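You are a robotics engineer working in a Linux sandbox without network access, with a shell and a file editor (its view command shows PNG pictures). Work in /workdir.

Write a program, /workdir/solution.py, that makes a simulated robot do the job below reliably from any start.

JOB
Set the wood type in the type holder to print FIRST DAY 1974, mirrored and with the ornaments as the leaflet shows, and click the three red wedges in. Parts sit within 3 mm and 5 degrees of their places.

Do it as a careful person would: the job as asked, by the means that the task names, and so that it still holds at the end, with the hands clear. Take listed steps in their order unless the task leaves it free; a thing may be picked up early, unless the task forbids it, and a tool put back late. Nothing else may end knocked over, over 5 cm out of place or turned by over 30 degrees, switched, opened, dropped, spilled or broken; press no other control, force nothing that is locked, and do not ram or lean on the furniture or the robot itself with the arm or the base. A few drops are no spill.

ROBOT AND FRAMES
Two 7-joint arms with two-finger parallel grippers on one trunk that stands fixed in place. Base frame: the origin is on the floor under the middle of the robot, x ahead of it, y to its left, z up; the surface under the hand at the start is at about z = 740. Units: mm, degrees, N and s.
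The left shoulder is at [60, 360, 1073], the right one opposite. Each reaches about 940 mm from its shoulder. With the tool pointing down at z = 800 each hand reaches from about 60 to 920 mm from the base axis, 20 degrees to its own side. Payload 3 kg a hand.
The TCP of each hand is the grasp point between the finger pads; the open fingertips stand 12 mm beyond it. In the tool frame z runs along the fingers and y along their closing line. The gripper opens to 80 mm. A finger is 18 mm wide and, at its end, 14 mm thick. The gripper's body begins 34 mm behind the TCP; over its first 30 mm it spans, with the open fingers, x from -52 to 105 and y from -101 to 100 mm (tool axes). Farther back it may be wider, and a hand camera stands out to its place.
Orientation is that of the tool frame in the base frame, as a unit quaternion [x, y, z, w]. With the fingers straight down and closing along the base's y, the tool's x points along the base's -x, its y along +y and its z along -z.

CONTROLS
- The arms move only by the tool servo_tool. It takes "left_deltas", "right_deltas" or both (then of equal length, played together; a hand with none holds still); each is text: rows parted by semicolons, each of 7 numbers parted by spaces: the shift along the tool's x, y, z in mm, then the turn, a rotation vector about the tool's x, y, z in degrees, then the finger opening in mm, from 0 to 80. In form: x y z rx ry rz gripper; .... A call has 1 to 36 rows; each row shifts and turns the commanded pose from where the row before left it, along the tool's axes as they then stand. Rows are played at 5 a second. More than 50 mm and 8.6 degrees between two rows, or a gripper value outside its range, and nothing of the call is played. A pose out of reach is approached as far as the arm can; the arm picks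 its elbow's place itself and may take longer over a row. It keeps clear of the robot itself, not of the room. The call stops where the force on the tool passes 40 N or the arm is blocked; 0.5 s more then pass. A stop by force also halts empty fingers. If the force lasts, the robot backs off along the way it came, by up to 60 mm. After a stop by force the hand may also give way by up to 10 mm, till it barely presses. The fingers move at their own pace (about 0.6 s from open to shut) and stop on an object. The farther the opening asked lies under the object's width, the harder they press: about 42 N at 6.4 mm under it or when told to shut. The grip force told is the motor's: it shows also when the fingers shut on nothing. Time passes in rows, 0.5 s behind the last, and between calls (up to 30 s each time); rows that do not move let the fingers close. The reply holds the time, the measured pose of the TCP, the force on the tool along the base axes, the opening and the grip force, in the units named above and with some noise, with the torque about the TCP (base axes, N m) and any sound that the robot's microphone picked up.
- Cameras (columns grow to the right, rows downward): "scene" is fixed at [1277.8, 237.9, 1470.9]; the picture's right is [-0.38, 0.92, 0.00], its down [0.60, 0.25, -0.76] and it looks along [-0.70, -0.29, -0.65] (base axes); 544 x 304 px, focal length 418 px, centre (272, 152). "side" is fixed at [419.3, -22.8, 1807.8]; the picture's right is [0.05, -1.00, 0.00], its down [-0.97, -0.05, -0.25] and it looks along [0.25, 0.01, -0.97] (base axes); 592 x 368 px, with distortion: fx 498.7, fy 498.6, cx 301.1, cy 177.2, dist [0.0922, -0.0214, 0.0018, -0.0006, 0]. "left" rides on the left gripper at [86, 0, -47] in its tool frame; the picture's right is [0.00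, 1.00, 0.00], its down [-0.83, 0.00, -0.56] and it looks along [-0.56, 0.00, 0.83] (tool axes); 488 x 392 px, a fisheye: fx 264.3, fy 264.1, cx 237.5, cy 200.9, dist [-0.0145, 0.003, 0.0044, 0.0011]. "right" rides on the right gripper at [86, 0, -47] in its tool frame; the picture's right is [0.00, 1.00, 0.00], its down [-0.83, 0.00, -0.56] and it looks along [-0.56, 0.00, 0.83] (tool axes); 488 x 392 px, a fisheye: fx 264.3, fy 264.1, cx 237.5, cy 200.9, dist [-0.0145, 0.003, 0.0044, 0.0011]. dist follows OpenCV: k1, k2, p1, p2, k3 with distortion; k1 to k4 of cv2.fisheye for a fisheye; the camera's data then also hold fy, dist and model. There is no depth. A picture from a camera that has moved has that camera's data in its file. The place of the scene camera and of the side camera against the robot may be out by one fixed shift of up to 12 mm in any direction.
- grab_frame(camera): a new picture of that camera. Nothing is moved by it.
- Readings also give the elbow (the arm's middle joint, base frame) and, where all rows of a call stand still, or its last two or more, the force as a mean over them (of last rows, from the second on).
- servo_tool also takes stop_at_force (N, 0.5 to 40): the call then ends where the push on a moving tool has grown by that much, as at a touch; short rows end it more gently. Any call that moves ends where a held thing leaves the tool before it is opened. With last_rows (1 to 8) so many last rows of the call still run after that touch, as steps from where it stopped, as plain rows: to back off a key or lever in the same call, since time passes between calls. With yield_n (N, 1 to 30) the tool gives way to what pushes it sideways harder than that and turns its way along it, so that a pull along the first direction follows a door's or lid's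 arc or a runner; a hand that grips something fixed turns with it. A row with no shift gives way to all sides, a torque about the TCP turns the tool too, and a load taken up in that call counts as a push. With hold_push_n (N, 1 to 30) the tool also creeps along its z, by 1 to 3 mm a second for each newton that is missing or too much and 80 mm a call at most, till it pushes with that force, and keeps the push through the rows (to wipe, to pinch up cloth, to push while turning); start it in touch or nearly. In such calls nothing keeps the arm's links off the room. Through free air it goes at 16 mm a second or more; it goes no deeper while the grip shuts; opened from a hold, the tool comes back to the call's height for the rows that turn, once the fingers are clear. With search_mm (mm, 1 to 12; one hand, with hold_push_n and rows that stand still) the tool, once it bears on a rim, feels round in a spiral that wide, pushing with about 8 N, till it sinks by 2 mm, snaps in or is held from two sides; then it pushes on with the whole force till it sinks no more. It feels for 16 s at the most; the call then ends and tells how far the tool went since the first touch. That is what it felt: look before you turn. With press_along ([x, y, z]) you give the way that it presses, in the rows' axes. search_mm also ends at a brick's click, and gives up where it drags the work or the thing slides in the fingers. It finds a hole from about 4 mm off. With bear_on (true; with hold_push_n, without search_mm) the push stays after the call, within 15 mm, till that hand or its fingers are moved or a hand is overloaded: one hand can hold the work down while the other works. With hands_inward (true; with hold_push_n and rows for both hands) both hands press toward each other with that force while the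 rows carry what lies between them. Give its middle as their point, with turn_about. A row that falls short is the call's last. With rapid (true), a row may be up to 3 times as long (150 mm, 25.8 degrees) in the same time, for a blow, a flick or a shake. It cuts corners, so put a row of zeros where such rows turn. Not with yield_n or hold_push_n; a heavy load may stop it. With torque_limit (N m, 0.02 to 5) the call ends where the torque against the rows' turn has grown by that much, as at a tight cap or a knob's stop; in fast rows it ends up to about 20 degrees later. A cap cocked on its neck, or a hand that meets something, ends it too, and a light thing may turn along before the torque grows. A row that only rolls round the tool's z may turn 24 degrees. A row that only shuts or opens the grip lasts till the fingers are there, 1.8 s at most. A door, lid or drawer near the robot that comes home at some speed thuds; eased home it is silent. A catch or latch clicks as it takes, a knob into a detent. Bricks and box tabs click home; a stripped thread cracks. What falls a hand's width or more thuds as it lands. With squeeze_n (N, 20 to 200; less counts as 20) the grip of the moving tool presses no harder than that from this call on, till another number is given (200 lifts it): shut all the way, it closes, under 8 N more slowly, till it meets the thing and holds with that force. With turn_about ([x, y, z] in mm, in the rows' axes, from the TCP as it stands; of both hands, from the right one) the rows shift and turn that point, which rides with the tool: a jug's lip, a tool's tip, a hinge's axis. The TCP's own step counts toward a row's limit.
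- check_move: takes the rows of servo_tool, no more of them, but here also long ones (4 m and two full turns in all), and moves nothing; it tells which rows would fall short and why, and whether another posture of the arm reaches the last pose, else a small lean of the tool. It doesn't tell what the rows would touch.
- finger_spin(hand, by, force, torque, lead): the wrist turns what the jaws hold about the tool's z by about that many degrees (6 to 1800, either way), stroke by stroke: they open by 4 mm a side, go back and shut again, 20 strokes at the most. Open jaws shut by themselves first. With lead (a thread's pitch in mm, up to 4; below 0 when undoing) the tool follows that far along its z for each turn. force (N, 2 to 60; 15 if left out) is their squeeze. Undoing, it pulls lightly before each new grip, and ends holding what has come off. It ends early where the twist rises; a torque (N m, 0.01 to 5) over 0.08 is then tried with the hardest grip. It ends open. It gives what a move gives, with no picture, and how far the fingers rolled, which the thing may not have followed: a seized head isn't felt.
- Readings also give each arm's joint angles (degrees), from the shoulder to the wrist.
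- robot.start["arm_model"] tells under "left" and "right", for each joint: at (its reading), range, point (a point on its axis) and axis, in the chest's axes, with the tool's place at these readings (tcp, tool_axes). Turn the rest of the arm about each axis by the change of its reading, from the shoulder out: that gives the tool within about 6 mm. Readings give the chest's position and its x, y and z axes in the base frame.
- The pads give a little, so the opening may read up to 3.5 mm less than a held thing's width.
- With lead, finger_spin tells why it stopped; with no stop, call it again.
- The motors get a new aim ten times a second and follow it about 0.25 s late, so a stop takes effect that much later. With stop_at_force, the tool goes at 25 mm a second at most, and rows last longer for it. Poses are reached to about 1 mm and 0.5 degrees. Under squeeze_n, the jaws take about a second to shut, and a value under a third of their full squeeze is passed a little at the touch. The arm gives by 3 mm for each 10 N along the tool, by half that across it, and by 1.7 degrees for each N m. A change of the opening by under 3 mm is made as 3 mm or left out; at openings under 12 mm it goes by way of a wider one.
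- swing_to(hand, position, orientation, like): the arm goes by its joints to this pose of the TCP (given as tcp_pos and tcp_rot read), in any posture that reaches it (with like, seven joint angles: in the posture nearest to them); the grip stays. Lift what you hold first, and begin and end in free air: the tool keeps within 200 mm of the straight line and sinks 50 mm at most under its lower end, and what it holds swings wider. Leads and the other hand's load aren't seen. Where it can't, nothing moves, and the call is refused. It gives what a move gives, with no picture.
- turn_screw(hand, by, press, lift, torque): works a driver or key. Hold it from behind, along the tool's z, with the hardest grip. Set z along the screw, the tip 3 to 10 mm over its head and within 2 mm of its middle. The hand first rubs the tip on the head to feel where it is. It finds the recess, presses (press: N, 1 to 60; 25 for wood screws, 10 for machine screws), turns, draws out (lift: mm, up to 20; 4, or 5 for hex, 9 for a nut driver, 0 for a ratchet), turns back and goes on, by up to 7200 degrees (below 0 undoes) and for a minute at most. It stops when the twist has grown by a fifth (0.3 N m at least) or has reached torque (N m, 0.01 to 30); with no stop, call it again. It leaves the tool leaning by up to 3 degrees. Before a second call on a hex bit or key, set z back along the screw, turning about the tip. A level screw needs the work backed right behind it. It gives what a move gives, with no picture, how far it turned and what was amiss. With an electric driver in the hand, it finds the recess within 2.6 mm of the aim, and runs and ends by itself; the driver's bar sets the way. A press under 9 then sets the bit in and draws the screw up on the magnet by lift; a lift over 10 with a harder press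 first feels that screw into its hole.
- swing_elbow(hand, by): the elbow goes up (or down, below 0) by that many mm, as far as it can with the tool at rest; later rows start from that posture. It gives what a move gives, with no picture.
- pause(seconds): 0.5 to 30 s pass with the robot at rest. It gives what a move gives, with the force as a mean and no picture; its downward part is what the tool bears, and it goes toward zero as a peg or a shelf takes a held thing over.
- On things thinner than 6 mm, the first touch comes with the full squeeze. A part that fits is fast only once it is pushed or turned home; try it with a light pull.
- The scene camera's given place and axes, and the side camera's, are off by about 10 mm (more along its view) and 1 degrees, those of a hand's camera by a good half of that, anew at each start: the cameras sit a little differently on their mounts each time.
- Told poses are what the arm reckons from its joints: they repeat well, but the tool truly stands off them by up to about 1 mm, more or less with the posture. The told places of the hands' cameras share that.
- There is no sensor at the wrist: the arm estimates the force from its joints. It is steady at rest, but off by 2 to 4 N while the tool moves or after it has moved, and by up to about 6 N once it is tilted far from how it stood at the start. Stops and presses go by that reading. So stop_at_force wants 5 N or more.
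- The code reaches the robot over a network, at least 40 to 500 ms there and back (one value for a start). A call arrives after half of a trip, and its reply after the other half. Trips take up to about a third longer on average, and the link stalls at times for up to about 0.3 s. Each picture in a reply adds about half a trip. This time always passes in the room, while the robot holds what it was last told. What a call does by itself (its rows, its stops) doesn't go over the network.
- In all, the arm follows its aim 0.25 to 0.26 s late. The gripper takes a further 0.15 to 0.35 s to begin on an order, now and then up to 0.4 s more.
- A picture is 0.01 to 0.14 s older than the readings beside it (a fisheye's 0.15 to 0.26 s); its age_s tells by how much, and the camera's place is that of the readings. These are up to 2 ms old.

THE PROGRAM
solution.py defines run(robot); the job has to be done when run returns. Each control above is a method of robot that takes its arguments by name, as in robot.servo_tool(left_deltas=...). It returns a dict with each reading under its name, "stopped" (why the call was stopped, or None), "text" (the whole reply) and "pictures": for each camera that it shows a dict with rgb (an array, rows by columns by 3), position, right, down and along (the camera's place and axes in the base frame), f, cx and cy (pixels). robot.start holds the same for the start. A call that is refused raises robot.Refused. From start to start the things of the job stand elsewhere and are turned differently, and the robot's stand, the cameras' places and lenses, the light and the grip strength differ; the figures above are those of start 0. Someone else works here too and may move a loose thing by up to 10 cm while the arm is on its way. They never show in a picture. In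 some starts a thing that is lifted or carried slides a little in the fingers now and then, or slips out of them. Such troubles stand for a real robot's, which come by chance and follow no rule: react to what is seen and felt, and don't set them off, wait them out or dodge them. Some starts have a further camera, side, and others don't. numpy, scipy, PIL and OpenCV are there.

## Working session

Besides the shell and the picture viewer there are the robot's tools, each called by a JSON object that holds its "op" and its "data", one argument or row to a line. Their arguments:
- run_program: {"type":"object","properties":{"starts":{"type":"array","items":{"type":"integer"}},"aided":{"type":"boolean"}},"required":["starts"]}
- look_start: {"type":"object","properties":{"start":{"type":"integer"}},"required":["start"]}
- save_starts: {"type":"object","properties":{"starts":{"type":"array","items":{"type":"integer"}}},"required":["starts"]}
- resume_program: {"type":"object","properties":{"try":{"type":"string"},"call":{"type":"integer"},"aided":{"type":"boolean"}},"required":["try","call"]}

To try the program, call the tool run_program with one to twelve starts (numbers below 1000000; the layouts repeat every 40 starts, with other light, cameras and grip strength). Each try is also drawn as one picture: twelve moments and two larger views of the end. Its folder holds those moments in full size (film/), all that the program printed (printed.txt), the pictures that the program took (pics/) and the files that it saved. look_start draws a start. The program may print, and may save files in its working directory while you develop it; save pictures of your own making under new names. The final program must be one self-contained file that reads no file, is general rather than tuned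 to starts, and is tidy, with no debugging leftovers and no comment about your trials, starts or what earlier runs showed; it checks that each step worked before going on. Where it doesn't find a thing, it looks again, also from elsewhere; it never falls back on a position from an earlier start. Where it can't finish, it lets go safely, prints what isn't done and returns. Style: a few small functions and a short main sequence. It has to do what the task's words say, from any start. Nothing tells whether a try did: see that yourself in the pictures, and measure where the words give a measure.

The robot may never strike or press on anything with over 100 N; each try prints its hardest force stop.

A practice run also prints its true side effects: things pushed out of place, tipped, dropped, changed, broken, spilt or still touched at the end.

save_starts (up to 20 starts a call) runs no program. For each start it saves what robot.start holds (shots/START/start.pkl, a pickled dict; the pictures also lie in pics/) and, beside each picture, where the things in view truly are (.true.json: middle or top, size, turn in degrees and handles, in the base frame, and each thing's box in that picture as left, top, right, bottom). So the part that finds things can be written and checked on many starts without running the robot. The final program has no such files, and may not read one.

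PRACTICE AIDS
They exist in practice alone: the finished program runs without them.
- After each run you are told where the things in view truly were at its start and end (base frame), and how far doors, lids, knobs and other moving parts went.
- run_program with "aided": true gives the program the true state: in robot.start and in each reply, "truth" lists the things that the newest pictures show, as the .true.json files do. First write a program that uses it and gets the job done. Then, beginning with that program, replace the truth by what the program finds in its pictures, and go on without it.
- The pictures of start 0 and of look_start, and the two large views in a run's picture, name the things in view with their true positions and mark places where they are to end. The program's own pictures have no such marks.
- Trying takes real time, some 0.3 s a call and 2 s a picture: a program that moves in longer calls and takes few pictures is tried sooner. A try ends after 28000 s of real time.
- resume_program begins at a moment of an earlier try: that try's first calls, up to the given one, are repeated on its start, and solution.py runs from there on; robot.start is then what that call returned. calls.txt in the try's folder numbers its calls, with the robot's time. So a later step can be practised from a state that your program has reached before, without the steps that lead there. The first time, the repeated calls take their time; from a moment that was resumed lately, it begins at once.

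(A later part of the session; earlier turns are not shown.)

```bash
cd /workdir; sed -n '/approach/,$p' runs/017_start12/debug.txt | grep -v "move\|view\| new \| close " | cut -c1-120 | head -120
```

```text
 131 approach F left Grip(heading=180, pitch=0, roll=0.0, height=15.5)
 141 hold F [0, 1, 2, 4] change [-0.02  0.01 -0.31] [ 0.   -4.36  0.  ] misfit 0.09
 141 hold F [0, 1] change [-0.05 -0.03 -0.  ] [0. 0. 0.] misfit 0.12
 141 aim 0.46 lift 5.50
 146 hold F [0, 1, 2, 4] change [-0.38  0.04 -0.13] [-0.    0.14  0.  ] misfit 0.04
 146 hold F [0, 1] change [-0.56  0.04 -0.  ] [-0.  0.  0.] misfit 0.04
 146 holder [658.36  67.72 762.18] yaw 88.12 tilt [0.01 0.04] share 0.85
 146 aim 0.46 lift 5.30
 157 holder [658.42  68.3  762.21] yaw 88.07 tilt [0.12 0.08] share 0.86
 157 seat F [-1.51  0.47  0.  ] yaw -0.41 misfit 0.07
 158 approach I left Grip(heading=0, pitch=0, roll=0.0, height=15.5)
 169 hold I [0, 1, 2, 4] change [ 0.32  0.1  -0.65] [ 0.   -3.34  0.  ] misfit 0.07
 170 hold I [0, 1] change [-0.63  0.08 -0.  ] [-0. -0. -0.] misfit 0.08
 170 aim 0.46 lift 5.20
 174 hold I [0, 1, 2, 4] change [ 0.56 -0.11 -0.19] [ 0.  -1.3  0. ] misfit 0.02
 174 hold I [0, 1] change [ 0.3  -0.12  0.  ] [0. 0. 0.] misfit 0.03
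 175 holder [658.63  68.11 762.18] yaw 88.09 tilt [0.08 0.14] share 0.86
 175 aim 0.46 lift 5.24
 184 holder [658.52  68.13 762.29] yaw 88.07 tilt [0.08 0.14] share 0.87
 184 seat I [-0.9   0.35  0.  ] yaw 1.17 misfit 0.15
 184 approach R left Grip(heading=180, pitch=0, roll=0.0, height=15.5)
 197 hold R [0, 1, 2, 4] change [-0.22 -0.03 -0.29] [-0.  -2.7  0. ] misfit 0.06
 197 hold R [0, 1] change [-0.56 -0.03  0.  ] [-0. -0. -0.] misfit 0.06
 197 aim 0.46 lift 6.16
 203 hold R [0, 1, 2, 4] change [ 0.39  0.11 -0.19] [ 0.   -2.18 -0.  ] misfit 0.02
 203 hold R [0, 1] change [0.19 0.12 0.  ] [ 0. -0.  0.] misfit 0.03
 203 holder [658.78  67.92 762.52] yaw 88.08 tilt [0.04 0.15] share 0.84
 203 aim 0.46 lift 5.93
 218 holder [658.68  67.96 762.13] yaw 88.08 tilt [0.04 0.1 ] share 0.84
 218 seat R [-1.6  -0.19  0.  ] yaw 0.82 misfit 0.09
 219 approach S right Grip(heading=0, pitch=0, roll=0.0, height=15.5)
 238 hold S [0, 1, 2, 4] change [-0.18  0.39 -0.05] [ 0.   -3.09 -0.  ] misfit 0.05
 238 hold S [0, 1] change [-0.36  0.41  0.  ] [ 0. -0. -0.] misfit 0.07
 238 aim 0.57 lift 5.85
 245 hold S [0, 1, 2, 4] change [-1.65 -0.01  1.46] [ 0.   -1.66  0.  ] misfit 0.07
 245 hold S [0, 1] change [ 0.49 -0.03  0.  ] [-0.  0. -0.] misfit 0.08
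 245 holder [657.71  68.68 761.84] yaw 88.28 tilt [0.1  0.31] share 0.92
 245 aim 0.57 lift 6.10
 257 holder [657.62  68.68 761.79] yaw 88.31 tilt [0.13 0.21] share 0.91
 257 seat S [-1.53  0.49  0.  ] yaw 3.70 misfit 0.19
 258 approach T right Grip(heading=0, pitch=0, roll=0.0, height=15.5)
 272 hold T [0, 1, 2, 4] change [-1.67  0.32  0.73] [-0.   -1.54 -0.  ] misfit 0.03
 272 hold T [0, 1] change [-0.75  0.29 -0.  ] [-0. -0. -0.] misfit 0.05
 272 aim 0.54 lift 6.20
 276 hold T [0, 1, 2, 4] change [-1.58 -0.03  1.59] [ 0.    0.74 -0.  ] misfit 0.08
 276 hold T [0, 1] change [ 0.14 -0.12 -0.  ] [ 0. -0. -0.] misfit 0.09
 276 holder [657.59  68.65 762.18] yaw 88.25 tilt [0.07 0.35] share 0.93
 276 aim 0.54 lift 5.77
 290 holder [657.79  68.69 761.84] yaw 88.30 tilt [0.13 0.21] share 0.96
 291 seat T [-2.15  0.29  0.  ] yaw 0.87 misfit 0.26
 291 approach D right Grip(heading=0, pitch=0, roll=0.0, height=15.5)
 305 hold D [0, 1, 2, 4] change [-0.55  0.59  0.38] [-0.  -0.6  0. ] misfit 0.18
 305 hold D [0, 1] change [-0.09  0.59  0.  ] [ 0. -0. -0.] misfit 0.18
 305 aim 1.10 lift 6.13
 311 hold D [0, 1, 2, 4] change [-0.38 -0.16 -0.14] [ 0.  -2.8  0. ] misfit 0.22
 311 hold D [0, 1] change [-0.34 -0.15  0.  ] [-0.  0.  0.] misfit 0.22
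 311 holder [657.73  68.91 761.87] yaw 88.33 tilt [0.08 0.54] share 0.91
 311 aim 1.12 lift 6.29
 322 holder [657.34  68.79 761.96] yaw 88.37 tilt [0.14 0.57] share 0.95
 322 seat D [-2.03  0.35  0.  ] yaw 2.23 misfit 0.15
 323 approach A right Grip(heading=0, pitch=-8, roll=0.0, height=15.5)
 337 hold A [0, 1, 2, 4] change [-1.59  0.34  1.25] [-0.   -0.12 -0.  ] misfit 0.06
 337 hold A [0, 1] change [-0.28  0.32 -0.  ] [-0.  0.  0.] misfit 0.07
 337 aim 1.51 lift 7.24
 343 hold A [0, 1, 2, 4] change [-2.17 -0.02  1.96] [ 0.   -0.89 -0.  ] misfit 0.09
 343 hold A [0, 1] change [ 0.77 -0.16  0.  ] [ 0.  0. -0.] misfit 0.10
 343 holder [657.8   68.55 762.04] yaw 88.36 tilt [0.39 0.63] share 0.94
 343 aim 1.51 lift 7.04
 354 holder [657.49  68.64 761.93] yaw 88.34 tilt [0.29 0.49] share 0.99
 354 seat A [-0.58  0.33  0.  ] yaw -0.22 misfit 0.19
 358 approach Y right Grip(heading=270, pitch=-20, roll=0, height=13.0)
 371 hold Y [0, 1, 2, 4] change [-3.17  0.21  1.97] [0.   5.19 0.  ] misfit 0.11
 371 hold Y [0, 1] change [-1.14  0.17  0.  ] [ 0. -0. -0.] misfit 0.11
 378 hold Y [0, 1, 2, 4] change [0.13 0.26 0.73] [-0.    0.04 -0.  ] misfit 0.11
 378 hold Y [0, 1] change [ 1.06  0.25 -0.  ] [ 0.  0. -0.] misfit 0.12
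 386 approach Y right Grip(heading=0, pitch=0, roll=0.0, height=15.5)
 397 hold Y [0, 1, 2, 4] change [-0.56  0.28  0.56] [ 0.   -1.49 -0.  ] misfit 0.06
 397 hold Y [0, 1] change [ 0.14  0.25 -0.  ] [ 0. -0. -0.] misfit 0.07
 397 aim 0.74 lift 5.47
 401 hold Y [0, 1, 2, 4] change [-1.35  0.09  0.6 ] [-0.   -3.08  0.  ] misfit 0.11
 401 hold Y [0, 1] change [-0.02 -0.02  0.  ] [-0. -0.  0.] misfit 0.11
 401 holder [657.74  69.02 762.22] yaw 88.34 tilt [0.31 0.3 ] share 0.96
 401 aim 0.74 lift 5.10
 411 holder [657.74  68.78 762.01] yaw 88.33 tilt [0.25 0.22] share 0.98
 411 seat Y [-1.51  0.14  0.01] yaw 3.66 misfit 0.23
 411 approach horn right Grip(heading=0, pitch=0, roll=0.0, height=15.5)
 433 hold horn [0, 1, 2, 4] change [-0.66  0.22  0.31] [ 0.   -1.05 -0.  ] misfit 0.14
 433 hold horn [0, 1] change [-0.1   0.19 -0.  ] [ 0. -0.  0.] misfit 0.14
 433 aim 0.63 lift 6.30
 441 hold horn [0, 1, 2, 4] change [-0.9   0.01  1.46] [-0.   -0.08  0.  ] misfit 0.10
 441 hold horn [0, 1] change [ 0.55 -0.    0.  ] [0. 0. 0.] misfit 0.12
 441 holder [657.49  68.41 762.1 ] yaw 88.35 tilt [0.14 0.1 ] share 0.87
 441 aim 0.63 lift 6.15
 452 holder [657.64  68.55 762.14] yaw 88.26 tilt [0.07 0.16] share 0.95
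 452 seat horn [-0.59  0.29 -0.  ] yaw 1.00 misfit 0.20
 453 approach star left Grip(heading=180, pitch=0, roll=0.0, height=15.5)
 473 hold star [0, 1, 2, 4] change [-0.86  0.16 -0.2 ] [ 0.   -0.51  0.  ] misfit 0.05
 473 hold star [0, 1] change [-1.05  0.17  0.  ] [ 0.  0. -0.] misfit 0.05
 473 aim 0.47 lift 5.54
 479 hold star [0, 1, 2, 4] change [ 0.28  0.08 -0.08] [ 0.   -0.04  0.  ] misfit 0.06
 479 hold star [0, 1] change [0.19 0.08 0.  ] [ 0. -0.  0.] misfit 0.06
 479 holder search 0.27 663.64 86.55 246
 479 holder [657.64  68.55 762.14] yaw 88.26 tilt [0.07 0.16] share 0.00
 486 holder [658.64  68.45 761.27] yaw 88.09 tilt [-0.01 -0.39] share 1.00
 486 aim 0.47 lift 6.27
 491 hold star [0, 1, 2, 4] change [ 0.02  0.02 -0.02] [-0.   0.1  0. ] misfit 0.06
 491 hold star [0, 1] change [-0.01  0.02 -0.  ] [-0.  0.  0.] misfit 0.06
 491 holder search 0.26 670.64 83.45 240
 491 holder [658.64  68.45 761.27] yaw 88.09 tilt [-0.01 -0.39] share 0.00
 498 holder [658.77  68.55 761.7 ] yaw 88.12 tilt [ 0.01 -0.39] share 1.00
 498 aim 0.47 lift 5.83
 504 hold star [0, 1, 2, 4] change [0.03 0.01 0.02] [0.   0.14 0.  ] misfit 0.06
 505 hold star [0, 1] change [0.06 0.   0.  ] [-0.  0. -0.] misfit 0.06
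 505 holder search 0.26 667.77 80.55 240
 505 holder [658.77  68.55 761.7 ] yaw 88.12 tilt [ 0.01 -0.39] share 0.00
 511 holder [658.83  68.53 761.77] yaw 88.08 tilt [-0.03 -0.42] share 1.00
 511 aim 0.47 lift 5.81
 518 hold star [0, 1, 2, 4] change [-0.11 -0.01  0.09] [ 0.    0.48 -0.  ] misfit 0.06
 518 hold star [0, 1] change [-0.01 -0.01 -0.  ] [ 0.  0. -0.] misfit 0.06
 518 holder search 0.27 667.83 83.53 240
```

```bash
cd /workdir; ls dev dev/parts dev/exp; wc -l dev/parts/*.py; cat dev/build.sh; cat dev/parts/a_things.py
```

```text
dev:
__pycache__
ba.pkl
build.sh
cal0.pkl
cal_12.pkl
cal_16.pkl
cal_32.pkl
cal_33.pkl
cal_5.pkl
core.py
dbg.py
dv.py
ed.py
exp
exp.sh
fits0.pkl
fits1.pkl
geo.py
layouts.pkl
mv.py
parts
sheet.py
summ.py
t1.py
t10.py
t11.py
t12.py
t13.py
t14.py
t15.py
t16.py
t17.py
t18.py
t19.py
t2.py
t20.py
t21.py
t22.py
t3.py
t30.py
t31.py
t32.py
t33.py
t34.py
t35.py
t4.py
t5.py
t6.py
t7.py
t8.py
t9.py

dev/exp:
_head.py
e1.py
e2.py
e3.py
e4.py

dev/parts:
a_things.py
b_view.py
c_find.py
d_parts.py
e_hand.py
f_scene.py
g_plan.py
h_job.py
  189 dev/parts/a_things.py
  199 dev/parts/b_view.py
  159 dev/parts/c_find.py
   69 dev/parts/d_parts.py
  148 dev/parts/e_hand.py
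  191 dev/parts/f_scene.py
  117 dev/parts/g_plan.py
  213 dev/parts/h_job.py
 1285 total
#!/bin/sh
cat /workdir/dev/parts/[a-z]_*.py > /workdir/dev/core.py; cp /workdir/dev/core.py /workdir/solution.py
"""Set FIRST DAY 1974 in wood type, mirrored, in the type holder and click the three wedges in.

Lengths are in mm, angles in degrees, poses are 4 x 4 matrices in the base frame. A part's own frame has its
origin in the middle of its foot, x along the row and z up to its face.
"""
from dataclasses import dataclass, field
from functools import cached_property, lru_cache
from itertools import product

import cv2
import numpy as np
from scipy.ndimage import gaussian_filter1d
from scipy.optimize import least_squares, minimize
from scipy.spatial import KDTree
from scipy.spatial.transform import Rotation
import sys; sys.path.insert(0, '/workdir/dev'); from dbg import LOG  # DEBUG

# ---------------------------------------------------------------- what the things look like

TABLE = 740.0
RIM, FLOOR = TABLE + 22, TABLE + 10
BODY, FACE = 20.4, 23.0
STROKE, ROUNDING = 2.8, 0.3

# Width along the row, depth across it and the strokes of the face, mirrored as they are cut.
KINDS = {
    "F": (13.0, 20.6, "3 -7.4 3 7.2 -3.6 7.2; 3 .2 -2.4 .2"),
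    "I": (10.0, 20.6, "0 -7.4 0 7.4"),
    "R": (14.9, 20.6, "3.8 -7.3 3.8 7.1 -.9 7.1 -2.9 6 -4 3.4 -3.2 .6 -.6 -.4 3.8 -.4; -.3 -1 -4.2 -7.3"),
    "S": (14.4, 20.6, "-3.6 5 -1.5 7 1.6 6.9 3.7 4.8 3.2 1.4 -3.2 -1.4 -3.7 -4.8 -1.6 -6.9 1.5 -7 3.6 -5"),
    "T": (15.6, 20.6, "-5.2 7.3 5.2 7.3; 0 7.3 0 -7.3"),
    "D": (16.0, 20.6, "4.4 -7.3 4.4 7.3 0 7.1 -2.6 5.8 -4.5 2.2 -4.5 -2.2 -2.6 -5.8 0 -7.1 4.4 -7.3"),
    "A": (17.2, 20.6, "-5.5 -7.5 0 7.4 5.5 -7.5; -3.5 -2.9 3.5 -2.9"),
    "Y": (16.4, 20.6, "-4.9 7.3 0 -.2 4.9 7.3; 0 -.2 0 -7.3"),
    "1": (11.6, 20.6, "-1.7 -7.3 -1.7 7.5 2.2 4.5"),
    "9": (14.0, 20.6, "-4.1 3.1 -2.8 6 0 7.3 2.8 6 4 3.1 2.8 .2 0 -1.4 -2.8 .2 -4.1 3.1 -3.6 -2 -1.6 -5.8 1.9 -7.2"),
    "7": (14.2, 20.6, "4.1 7.2 -4.3 7.2 1.4 -7.2"),
    "4": (16.0, 20.6, "-2.2 -7.2 -2.2 7.4 5 -3 -4.7 -3"),
    "star": (16.2, 20.6, "0 6.7 1.5 2.6 5.9 3.4 3 0 5.9 -3.4 1.5 -2.6 0 -6.7 -1.5 -2.6 -5.9 -3.4 -3 0 -5.9 3.4 -1.5 2.6"),
    "horn": (33.0, 20.6, "-12.4 1 -8 -3.1 -4 -5.6 0 -6.9 4 -5.4 8 -2.5 13.2 3.6; -13.3 .6 -10.9 4.8 -10.3 0;"
                         "0 -6.9 -4.3 -4.8 -4 -.5 0 1.5 4 -.5 4.3 -4.8 0 -6.9"),
    "waves": (33.0, 50.5, ""),
    "wedge": (14.0, 20.6, ""),
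    "E": (13.5, 20.6, "-3.5 -7.3 3.3 -7.3 3.3 7.3 -3.5 7.3; 3.3 0 -2.3 0"),
    "L": (12.6, 20.6, "3 7.3 3 -7.3 -3.5 -7.3"),
    "2": (14.7, 20.6, "4 4.4 1.4 7 -1.5 6.9 -3.7 4.5 -3.2 1.7 4.2 -7.2 -4.2 -7.2"),
}
SAME_BOTH_WAYS = {"I", "S", "star", "waves", "wedge"}
WEDGE_HEIGHT, WEDGE_FOOT, WEDGE_TAPER = 20.7, (8.0, 18.8), 8.3

# The holder seen from above: its outline and its pockets as middle x, middle y, length, width.
OUTLINE = (0.0, 0.0, 175.6, 111.3)
POCKETS = [(22.7, 33.4, 83.75, 21.75), (22.7, 0.0, 97.9, 21.75), (22.7, -33.4, 103.9, 21.75), (-61.4, 0.0, 34.2, 51.3)]
EDGE = -1.1  # where its edges show, against its top
# What the leaflet puts into each pocket, from its right end on; a wedge closes each of the three rows.
LINES = [["F", "I", "R", "S", "T"], ["D", "A", "Y", "horn"], ["star", "1", "9", "7", "4", "star"], ["waves"]]

# Leaflets are A3 sheets that lean back. Their dark and their grey pictures, as corners leftward and upward of the
# middle of the foot: first the job's leaflet, then that of the neighbouring kit.
SHEET, LEAN = (420.0, 297.0), 30.0
LEAFLETS = [
    ("186 222 105 210 114 160 194 172; 80 118 -43 100 -30 24 94 44; -58 108 -196 108 -196 20 -58 20",
     "98 207 3 194 13 141 100 141; -14 221 -96 208 -88 159 -6 172; -114 221 -196 208 -188 158 -106 170;"
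     "188 91 106 78 115 28 196 41"),
    ("199 191 176 208 107 180 128 162; 93 66 66 87 -42 49 -11 24; -57 93 -194 93 -194 36 -57 36",
     "96 191 74 208 6 180 25 162; -5 191 -27 208 -95 180 -76 162; -105 191 -127 208 -195 180 -176 162;"
     "199 48 176 64 107 36 128 19"),
]


def numbers(text):
    """Point lists from text: x y x y ..., parted by semicolons."""
    return [np.array(part.split(), float).reshape(-1, 2) for part in text.split(";") if part.strip()]


def grid(*ranges):
    """All combinations of the given x, y and z values, as an array of points."""
    return np.stack(np.meshgrid(*ranges, indexing="ij"), axis=-1).squeeze().astype(float)


def rectangle(x, y, length, width, z=0.0):
    return np.array([[x + i * length / 2, y + j * width / 2, z] for i, j in ((-1, -1), (1, -1), (1, 1), (-1, 1))])


def radius_of(kind):
    return np.linalg.norm([*KINDS[kind][:2], FACE + 3]) / 2


@lru_cache(None)
def solid(kind):
    """Corners of a part's body and its faces as lists of corner numbers, anticlockwise from outside."""
    size = np.subtract(KINDS[kind][:2], ROUNDING)
    levels = [(size, 0), (size, BODY)]
    if kind == "wedge":
        levels = [(WEDGE_FOOT, 0), (size, WEDGE_TAPER), (size, WEDGE_HEIGHT)]
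    corners = np.vstack([rectangle(0, 0, *extent, z) for extent, z in levels])
    last = len(corners) - 4
    sides = [[k + i, k + (i + 1) % 4, k + 4 + (i + 1) % 4, k + 4 + i] for k in range(0, last, 4) for i in range(4)]
    return corners, np.array([[last, last + 1, last + 2, last + 3], [3, 2, 1, 0]] + sides)


@lru_cache(None)
def glyph(kind):
    """The raised face as a bitmap of 8 px a mm, and the matrix that takes its pixels to the part's x, y."""
    width, depth, text = KINDS[kind]
    strokes, thickness = numbers(text), STROKE
    if kind == "waves":
        x = np.linspace(-13.5, 13.5, 25)
        strokes, thickness = [np.c_[x, y - 2.1 * np.sin(x * np.pi / 14)] for y in (-20, -10, 0, 10, 20)], 1.8
    bitmap = np.zeros((int(depth * 8), int(width * 8)), np.uint8)
    middle = (np.array(bitmap.shape[::-1]) - 1) / 2
    lines = [np.int32((stroke * 8 + middle) * 16) for stroke in strokes]
    if kind == "star":
        cv2.fillPoly(bitmap, lines, 255, shift=4)
    else:
        cv2.polylines(bitmap, lines, False, 255, round(thickness * 8), shift=4)
    return bitmap, np.array([[1 / 8, 0, -middle[0] / 8], [0, 1 / 8, -middle[1] / 8], [0, 0, 1]])


# ---------------------------------------------------------------- poses


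def pose(position=(0, 0, 0), turn=(0, 0, 0)):
    """A pose from a position and a rotation vector."""
    matrix = np.eye(4)
    matrix[:3, :3] = cv2.Rodrigues(np.radians(np.array(turn, float)))[0]
    matrix[:3, 3] = position
    return matrix


def upright(x, y, z, yaw):
    return pose((x, y, z), (0, 0, yaw))


def shifted(matrix, shift):
    return pose(shift) @ matrix


def inverse(matrix):
    return np.linalg.inv(matrix)


def apply(matrix, points):
    return np.asarray(points, float) @ matrix[:3, :3].T + matrix[:3, 3]


def turn_of(matrix):
    return Rotation.from_matrix(matrix[:3, :3]).as_rotvec(degrees=True)


def yaw_of(matrix):
    return np.degrees(np.arctan2(matrix[1, 0], matrix[0, 0]))


def tilt_of(matrix):
    return np.degrees(np.arccos(np.clip(matrix[2, 2], -1, 1)))


def wrapped(angle, period=360):
    return (angle + period / 2) % period - period / 2


def unit(vector):
    return vector / np.linalg.norm(vector, axis=-1, keepdims=True)


def apart(a, b):
    """Distance between two points, seen from above."""
    return float(np.hypot(a[0] - b[0], a[1] - b[1]))


@dataclass(eq=False)
class Part:
    kind: str
    pose: np.ndarray
    misfit: float = 0.0
    seated: bool = False
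    sure: bool = False
    rivals: dict = field(default_factory=dict)

    @property
    def middle(self):
        return apply(self.pose, (0, 0, BODY / 2))

    @property
    def corners(self):
        return apply(self.pose, rectangle(0, 0, *KINDS[self.kind][:2])[[0, 1, 2, 3] * 2] + np.repeat([[0, 0, 0], [0, 0, FACE]], 4, 0))
```

```bash
cd /workdir; cat dev/parts/b_view.py dev/parts/c_find.py
```

```text
# ---------------------------------------------------------------- pictures


class View:
    """A picture of a hand camera, with the camera's true mount taken into account."""

    def __init__(self, picture, camera, tool, opening=80.0):
        self.picture, self.camera, self.tool, self.opening = picture, camera, tool, opening
        left, _, right = np.linalg.svd(np.array([picture[axis] for axis in ("right", "down", "along")], float).T)
        self.told = pose(tool[:3, 3])
        self.told[:3, :3] = left @ right
        if camera.mount is None:
            camera.mount = pose(apply(inverse(self.told), picture["position"]))
        self.focal = np.array([picture["f"], picture.get("fy", picture["f"])])
        self.centre = np.array([picture["cx"], picture["cy"]])
        rgb = np.asarray(picture["rgb"], np.float32)
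        if camera.balance is None:
            grey = np.median(rgb[20:200, 100:-100].reshape(-1, 3), axis=0)
            camera.balance = np.float32(grey.mean() / grey)
        glare = np.clip((rgb.min(axis=2, keepdims=True) - 215) / 30, 0, 1)
        red, green, blue = np.moveaxis(rgb * (camera.balance * (1 - glare) + glare), 2, 0)
        self.grey = (red + green + blue) / 3
        self.wood = np.maximum(np.minimum(red - blue, 3 * (green - blue)), 0)
        self.red = np.maximum(red - green - 1.2 * np.maximum(green - blue, 0), 0)

    @property
    def pose(self):
        return self.told @ self.camera.mount

    @property
    def eye(self):
        return self.pose[:3, 3]

    def bent(self, angle):
        return angle * np.polyval([*self.picture["dist"][::-1], 1], angle ** 2)

    def project(self, points):
        at = self.pose
        local = (np.asarray(points, float) - at[:3, 3]) @ at[:3, :3]
        radius = np.hypot(local[..., :1], local[..., 1:2]) + 1e-9
        return local[..., :2] * self.bent(np.arctan2(radius, local[..., 2:])) / radius * self.focal + self.centre

    def ray(self, pixel):
        flat = (np.asarray(pixel, float) - self.centre) / self.focal
        radius = np.linalg.norm(flat) + 1e-9
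        angles = np.linspace(0, 1.4, 200)
        angle = np.interp(radius, self.bent(angles), angles)
        return self.pose[:3, :3] @ np.r_[flat / radius * np.sin(angle), np.cos(angle)]

    def on_level(self, pixel, z):
        ray = self.ray(pixel)
        return self.eye + ray * (z - self.eye[2]) / min(ray[2], -1e-3)

    @property
    def clear(self):
        """1 where the picture shows the room, 0 outside the lens and on the hand's own fingers."""
        if not hasattr(self, "_clear"):
            self._clear = np.zeros(self.grey.shape, np.float32)
            cv2.circle(self._clear, np.int32(self.centre).tolist(), int(self.focal[0] * 1.0), 1, -1)
            self._clear[[0, -1]] = self._clear[:, [0, -1]] = 0
            for side, (low, high) in product((1, -1), FINGER_OUTLINES):
                corners = np.array(list(product(*zip(low, high)))) + (0, self.opening / 2, 0)
                outline = self.project(apply(self.tool, corners * (1, side, 1)))
                cv2.fillConvexPoly(self._clear, cv2.convexHull(np.int32(outline)), 0)
        return self._clear

    def sample(self, image, points, smooth=cv2.INTER_LINEAR):
        """The image's values where these points (rows by columns by 3) appear."""
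        return cv2.remap(image, np.float32(self.project(points)), None, smooth)

    def shows(self, points):
        return bool(self.sample(self.clear, np.reshape(points, (1, -1, 3))).min() > 0.5)

    def colour_of(self, kind):
        return self.red if kind == "wedge" else self.wood


FINGER_OUTLINES = [((-10, -1, -10), (10, 15, 13)), ((-12, 7, -40), (12, 28, -8)), ((-33, -40, -60), (33, 80, -33))]


class Patch:
    """A small undistorted cut-out of a view round a point, onto which parts can be drawn for comparison."""

    FINE = 3

    def __init__(self, view, point, radius):
        self.view, self.eye = view, view.eye
        along = unit(point - self.eye)
        right = unit(np.cross(view.pose[:3, 1], along))
        axes = np.array([right, np.cross(along, right), along])
        self.scale = min(view.focal[0] / np.linalg.norm(point - self.eye), 48 / radius)
        focal = self.scale * np.linalg.norm(point - self.eye)
        self.size = 2 * int(radius * self.scale + 3)
        steps = (np.arange(self.size) - (self.size - 1) / 2) / focal
        self.points = self.eye + along + steps[None, :, None] * axes[0] + steps[:, None, None] * axes[1]
        middle = (self.size * self.FINE - 1) / 2
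        lens = np.array([[focal * self.FINE, 0, middle], [0, focal * self.FINE, middle], [0, 0, 1]])
        self.matrix = lens @ np.c_[axes, -axes @ self.eye]

    def read(self, image):
        return self.view.sample(image, self.points)

    def canvas(self):
        return np.zeros((self.size * self.FINE,) * 2, np.uint8)

    def outline(self, points):
        image = points @ self.matrix[:, :3].T + self.matrix[:, 3]
        return np.int32(np.clip(image[:, :2] / np.maximum(image[:, 2:], 1), -4000, 4000) * 16)

    def shrunk(self, canvas):
        small = cv2.resize(canvas, (self.size,) * 2, interpolation=cv2.INTER_AREA)
        return cv2.GaussianBlur(np.float32(small) / 255, (5, 5), 0.7)

    def silhouette(self, points):
        return self.shrunk(cv2.fillConvexPoly(self.canvas(), cv2.convexHull(self.outline(points)), 255, shift=4)) > 0.3

    def draw(self, kind, at):
        """How much of each pixel every face of the part covers with its own colour."""
        corners, faces = solid(kind)
        corners = apply(at, corners)
        normals = np.cross(corners[faces[:, 1]] - corners[faces[:, 0]], corners[faces[:, 2]] - corners[faces[:, 1]])
        facing = faces[np.einsum("ij,ij->i", normals, self.eye - corners[faces[:, 0]]) > 0]
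        outline, labels = self.outline(corners), self.canvas()
        for number, face in enumerate(facing):
            cv2.fillConvexPoly(labels, outline[face], number + 1, shift=4)
        if kind != "wedge" and apply(inverse(at), self.eye)[2] > BODY:
            bitmap, to_part = glyph(kind)
            for z in (BODY, (BODY + FACE) / 2, FACE):
                warp = self.matrix @ at @ np.array([[1, 0, 0], [0, 1, 0], [0, 0, z], [0, 0, 1]]) @ to_part
                labels[cv2.warpPerspective(bitmap, warp, labels.shape, flags=cv2.INTER_NEAREST) > 0] = 0
        return np.array([self.shrunk(cv2.compare(labels, n + 1, cv2.CMP_EQ)) for n in range(max(len(facing), 1))])


class Sighting:
    """The pixels of one view that tell about one part: its own and those close round it, but no other part's."""

    def __init__(self, view, part, others=(), margin=4.0):
        self.patch = patch = Patch(view, part.middle, radius_of(part.kind) + margin)
        self.colour = patch.read(view.colour_of(part.kind))
        corners = part.corners
        if part.seated:
            corners[:, 2] = np.maximum(corners[:, 2], RIM + 1)
        own = np.uint8(patch.silhouette(corners))
        depth = cv2.distanceTransform(own, cv2.DIST_L2, 3) - cv2.distanceTransform(1 - own, cv2.DIST_L2, 3)
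        self.used = (depth > -margin * patch.scale - 1) & (patch.read(view.clear) > 0.9)
        self.used &= (own > 0) | ~patch.silhouette(part.corners)
        distance = np.linalg.norm(part.middle - patch.eye)
        for other in others:
            if other is not part and apart(other.middle, part.middle) < 90:
                covered = cv2.dilate(np.uint8(patch.silhouette(other.corners)), np.ones((5, 5))) > 0
                behind = np.linalg.norm(other.middle - patch.eye) > distance
                self.used &= ~(covered & (depth < 2)) if behind else ~covered
        self.seen = float(self.used[depth > 0].mean()) if own.any() else 0.0

    def errors(self, kind, at):
        """What the drawn part leaves unexplained in the picture, with free shading and sharpness."""
        faces = self.patch.draw(kind, at)
        whole, colour = faces.sum(axis=0), self.colour[self.used]
        rows, columns = np.indices(whole.shape) / self.patch.size - 0.5
        blur = cv2.GaussianBlur(whole, (0, 0), 1.2) - whole
        terms = np.vstack([[np.ones_like(whole), whole, blur, whole * rows, whole * columns], faces])[:, self.used]
        gains = np.linalg.solve(terms @ terms.T + np.diag([1e-3, 1e-3, 0.3, 1, 1] + [3.0] * len(faces)), terms @ colour)
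        return (colour - gains @ terms * (gains[1] > 0)) / (2 * colour.std() + 1)


ON_LEVEL = np.array([[1, 0, 0, 0, 0, 0], [0, 1, 0, 0, 0, 0], [0, 0, 0, 0, 0, 4.0]])


def nudged(at, step):
    """A part's pose after a small shift and turn about its middle, both along the base's axes."""
    middle = apply(at, (0, 0, BODY / 2))
    return pose(middle + step[:3], step[3:]) @ pose(-middle) @ at


def fit_part(views, part, others=(), freedoms=ON_LEVEL, rounds=6):
    """The part moved along the given freedoms to where its drawing matches the views best."""
    at, misfit = part.pose, 9.0
    for number in range(rounds):
        if number % 3 == 0:
            guess = Part(part.kind, at, seated=part.seated)
            sightings = [Sighting(view, guess, [other for other in others if other is not part]) for view in views]
            sightings = [sighting for sighting in sightings if sighting.seen > 0.3]
            if not sightings:
                return Part(part.kind, at, 9.0, part.seated)
            probe = (1.0 if number == 0 else 0.5) / min(sighting.patch.scale for sighting in sightings)

        def errors(amounts):
            return np.concatenate([s.errors(part.kind, nudged(at, amounts @ freedoms)) for s in sightings])

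        now = errors(np.zeros(len(freedoms)))
        slopes = np.array([errors(step) - errors(-step) for step in np.eye(len(freedoms)) * probe]) / (2 * probe)
        weighted = slopes / np.hypot(1, now / 0.25)
        step = -np.linalg.solve(weighted @ slopes.T + 0.3 * np.eye(len(freedoms)), weighted @ now)
        trials = {k: float(np.sqrt(np.mean(errors(np.clip(k * step, -3, 3)) ** 2))) for k in (0.5, 1, 2)}
        best = min(trials, key=trials.get)
        at, misfit = nudged(at, np.clip(best * step, -3, 3) @ freedoms), trials[best]
    return Part(part.kind, at, misfit, part.seated)


# ---------------------------------------------------------------- finding the leaflets and the holder


def sheet_pose(x, y, yaw):
    """A leaflet's frame: y along its foot, z up the sheet, x out of its back."""
    return upright(x, y, TABLE, yaw) @ pose(turn=(0, LEAN, 0)) @ pose((0, 0, 6))


def screened(view, points, leaflets):
    """Which of the points lie behind a leaflet in this view."""
    hidden = np.zeros(points.shape[:-1], bool)
    for leaflet in leaflets:
        eye, ends = apply(inverse(leaflet), view.eye), apply(inverse(leaflet), points)
        through = eye + (ends - eye) * (eye[0] / (eye[0] - ends[..., :1] + 1e-9))
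        inside = (np.abs(through[..., 1]) < SHEET[0] / 2 + 4) & (np.abs(through[..., 2] - SHEET[1] / 2) < SHEET[1] / 2)
        hidden |= inside & (eye[0] * ends[..., 0] < 0)
    return hidden


def contrast(image, valid, reach):
    """The brightness against that of the surroundings, 0 where nothing is seen."""
    level, valid = np.log(np.float32(image) + 12), np.float32(valid)
    around = cv2.GaussianBlur(level * valid, (0, 0), reach) / (cv2.GaussianBlur(valid, (0, 0), reach) + 1e-6)
    return (level - around) * valid


def mosaic(views, points, reach, leaflets=()):
    """The contrast on a plane of points, from all views together."""
    total, count = 0.0, 0.3
    for view in views:
        valid = (view.sample(view.clear, points) > 0.9) & ~screened(view, points, leaflets)
        total, count = total + contrast(view.sample(view.grey, points), valid, reach), count + valid
    return np.float32(total / count)


def best_match(image, template):
    """The highest correlation, and the row and column of the template's corner there."""
    _, score, _, (column, row) = cv2.minMaxLoc(cv2.matchTemplate(image + grain(image.shape), template, cv2.TM_CCOEFF_NORMED))
    return score, row, column


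def grain(shape):
    """A fine chequer that keeps blank areas from matching anything."""
    return np.float32(np.indices(shape).sum(axis=0) % 2) * 0.1


def find_leaflet(views, pictures, xs=(650, 1100), ys=(-700, 900)):
    """The pose of the leaflet with these pictures that stands within the given bounds, or None."""
    across, up = np.arange(-SHEET[0] / 2, SHEET[0] / 2 + 1, 5), np.arange(0, SHEET[1] - 40, 5)
    drawn = np.full((len(across), len(up)), 180, np.uint8)
    for text, grey in zip(pictures, (50, 110)):
        cv2.fillPoly(drawn, [np.int32((quad - (across[0], 0))[:, ::-1] * 16 / 5) for quad in numbers(text)], grey, shift=4)
    template = contrast(cv2.GaussianBlur(drawn, (0, 0), 0.8), drawn > 0, 8)
    line, tries = np.arange(*ys, 5), []
    for x in np.arange(*xs, 10):
        score, row, _ = best_match(mosaic(views, apply(sheet_pose(x, 0, 0), grid(0, line, up)), 8), template)
        tries.append((score, x, line[row] - across[0]))

    def mismatch(place):
        return -best_match(mosaic(views, apply(sheet_pose(*place), grid(0, across, up)), 8), template)[0]

    start = np.array([*max(tries)[1:], 0.0])
    steps = np.vstack([start, start + np.diag([6, 6, 2])])
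    found = minimize(mismatch, start, method="Nelder-Mead", options=dict(initial_simplex=steps, xatol=0.3, fatol=1e-3))
    LOG.say("leaflet", found.x, found.fun)  # DEBUG
    return sheet_pose(*found.x) if found.fun < -0.5 else None


def search_holder(views, leaflets, middle=(650, 100), reach=(400, 650)):
    """The rough pose of the holder somewhere round the given middle, or None."""
    xs, ys = (np.arange(m - r, m + r, 3.0) for m, r in zip(middle, reach))
    image, tries = mosaic(views, grid(xs, ys, RIM), 7, leaflets), []
    for yaw in range(0, 360, 6):
        drawn = np.full((73, 73), 130, np.uint8)
        for box, grey in [(OUTLINE, 80)] + [(pocket, 35) for pocket in POCKETS]:
            corners = apply(upright(108, 108, 0, yaw), rectangle(*box))
            cv2.fillConvexPoly(drawn, np.int32(corners[:, 1::-1] * 16 / 3), grey, shift=4)
        tries.append((*best_match(image, contrast(cv2.GaussianBlur(drawn, (0, 0), 0.8), drawn > 0, 7)), yaw))
    score, row, column, yaw = max(tries)
    LOG.say("holder search", score, xs[row + 36], ys[column + 36], yaw)  # DEBUG
    return upright(xs[row + 36], ys[column + 36], RIM, yaw) if score > 0.35 else None


@lru_cache(None)
def rim_points():
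    """Points on the holder's top edges, the way along each edge, the way onto the top, and which edge a pocket."""
    rows = []
    for number, box in enumerate([OUTLINE] + POCKETS):
        corners = rectangle(*box, EDGE)
        for start, end in zip(corners, np.roll(corners, -1, axis=0)):
            along, length = unit(end - start), np.linalg.norm(end - start)
            onto = np.cross(along, (0, 0, 1 if number else -1))
            places = np.linspace(4, length - 4, max(5, round(length / 5)))
            rows += [(start + along * place, along, onto, number > 0) for place in places]
    return [np.array(column) for column in zip(*rows)]


def rim_in_view(view, holder, reach, usable):
    """The rim points that can be seen, the pixels where their edges are, the edges' normals and their strengths."""
    points, along, onto, pocket = rim_points()
    pixels = view.project(apply(holder, points))
    tangents = unit(view.project(apply(holder, points + along / 10)) - pixels)
    normals = tangents[:, ::-1] * (1, -1)
    normals *= np.sign(np.sum(normals * (view.project(apply(holder, points + onto / 10)) - pixels), axis=1))[:, None]
    steps = np.arange(-reach - 2, reach + 2.01, 0.25)
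    lines = np.float32(pixels[:, None] + steps[:, None] * normals[:, None])
    profiles = np.mean([cv2.remap(view.grey, lines + np.float32(k * tangents[:, None]), None, cv2.INTER_LINEAR)
                        for k in range(-2, 3)], axis=0)
    slopes = gaussian_filter1d((profiles / (profiles.max(axis=1, keepdims=True) + 5)) ** 1.6, 2.5, axis=1, order=1)
    slopes[~pocket] = np.abs(slopes[~pocket]) if reach < 5 else 0
    peak = slopes[:, 7:-7].argmax(axis=1) + 7
    before, top, after = (slopes[np.arange(len(peak)), peak + k] for k in (-1, 0, 1))
    offsets = steps[peak] + np.clip((before - after) / np.minimum(before - 2 * top + after, -1e-9) / 8, -0.25, 0.25)
    seen = cv2.remap(usable, np.float32(pixels[None]), None, cv2.INTER_LINEAR)[0] > 0.9
    strength = np.clip(top / 0.03, 0, 1) * (np.abs(offsets) < reach)
    return points[seen], (pixels + offsets[:, None] * normals)[seen], normals[seen], strength[seen], pocket[seen]


def fit_holder(view, guess, parts=(), reaches=(10, 6, 3, 2, 2), trust=1.0):
    """The holder's pose as its edges show it in this view, and the share of its pockets' edges that fit it."""
    usable = view.clear.copy()
    for part in parts:
        cv2.fillConvexPoly(usable, cv2.convexHull(np.int32(view.project(part.corners))), 0)
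    usable, holder, share = cv2.erode(usable, np.ones((7, 7))), guess, 0.0
    for reach in reaches:
        points, pixels, normals, strength, pocket = rim_in_view(view, holder, reach, usable)
        if pocket.sum() < 30:
            return guess, 0.0

        def distances(step):
            at = holder @ pose(step[:3], step[3:6])
            return np.sum((view.project(apply(at, points)) - pixels) * normals, axis=1) - step[6] * pocket

        def errors(step):
            at = holder @ pose(step[:3], step[3:6])
            level = np.r_[at[2, 3] - RIM, at[2, :2] * 200] * trust * (0.4 if reach < 5 else 2)
            return np.r_[distances(step) * strength, level, step[:6] / 100, step[6] * 2]

        step = least_squares(errors, np.zeros(7), loss="cauchy" if reach < 8 else "soft_l1", f_scale=reach / 5, max_nfev=12).x
        share = float(np.mean(((np.abs(distances(step)) < 0.8) & (strength > 0.3))[pocket]))
        holder = holder @ pose(step[:3], step[3:6])
    return holder, share


def solve_mount(camera, views, holders):
    """The mount under which the holder lies still on the table in all views, that holder, and each view's miss."""
    corners = rectangle(*OUTLINE)
    seen = [apply(inverse(view.pose) @ holder, corners) for view, holder in zip(views, holders)]

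    def misses(values):
        mount, wanted = camera.mount @ pose(values[:3], values[3:6]), apply(upright(*values[6:8], RIM, values[8]), corners)
        return np.array([apply(view.told @ mount, points) - wanted for view, points in zip(views, seen)])

    first = np.r_[np.zeros(6), holders[-1][:2, 3], yaw_of(holders[-1])]
    found = least_squares(lambda values: np.r_[misses(values).ravel(), values[:3] / 20, values[3:6]], first, loss="soft_l1").x
    mount = camera.mount @ pose(found[:3], found[3:6])
    return mount, upright(*found[6:8], RIM, found[8]), np.abs(misses(found)).max(axis=(1, 2))
```

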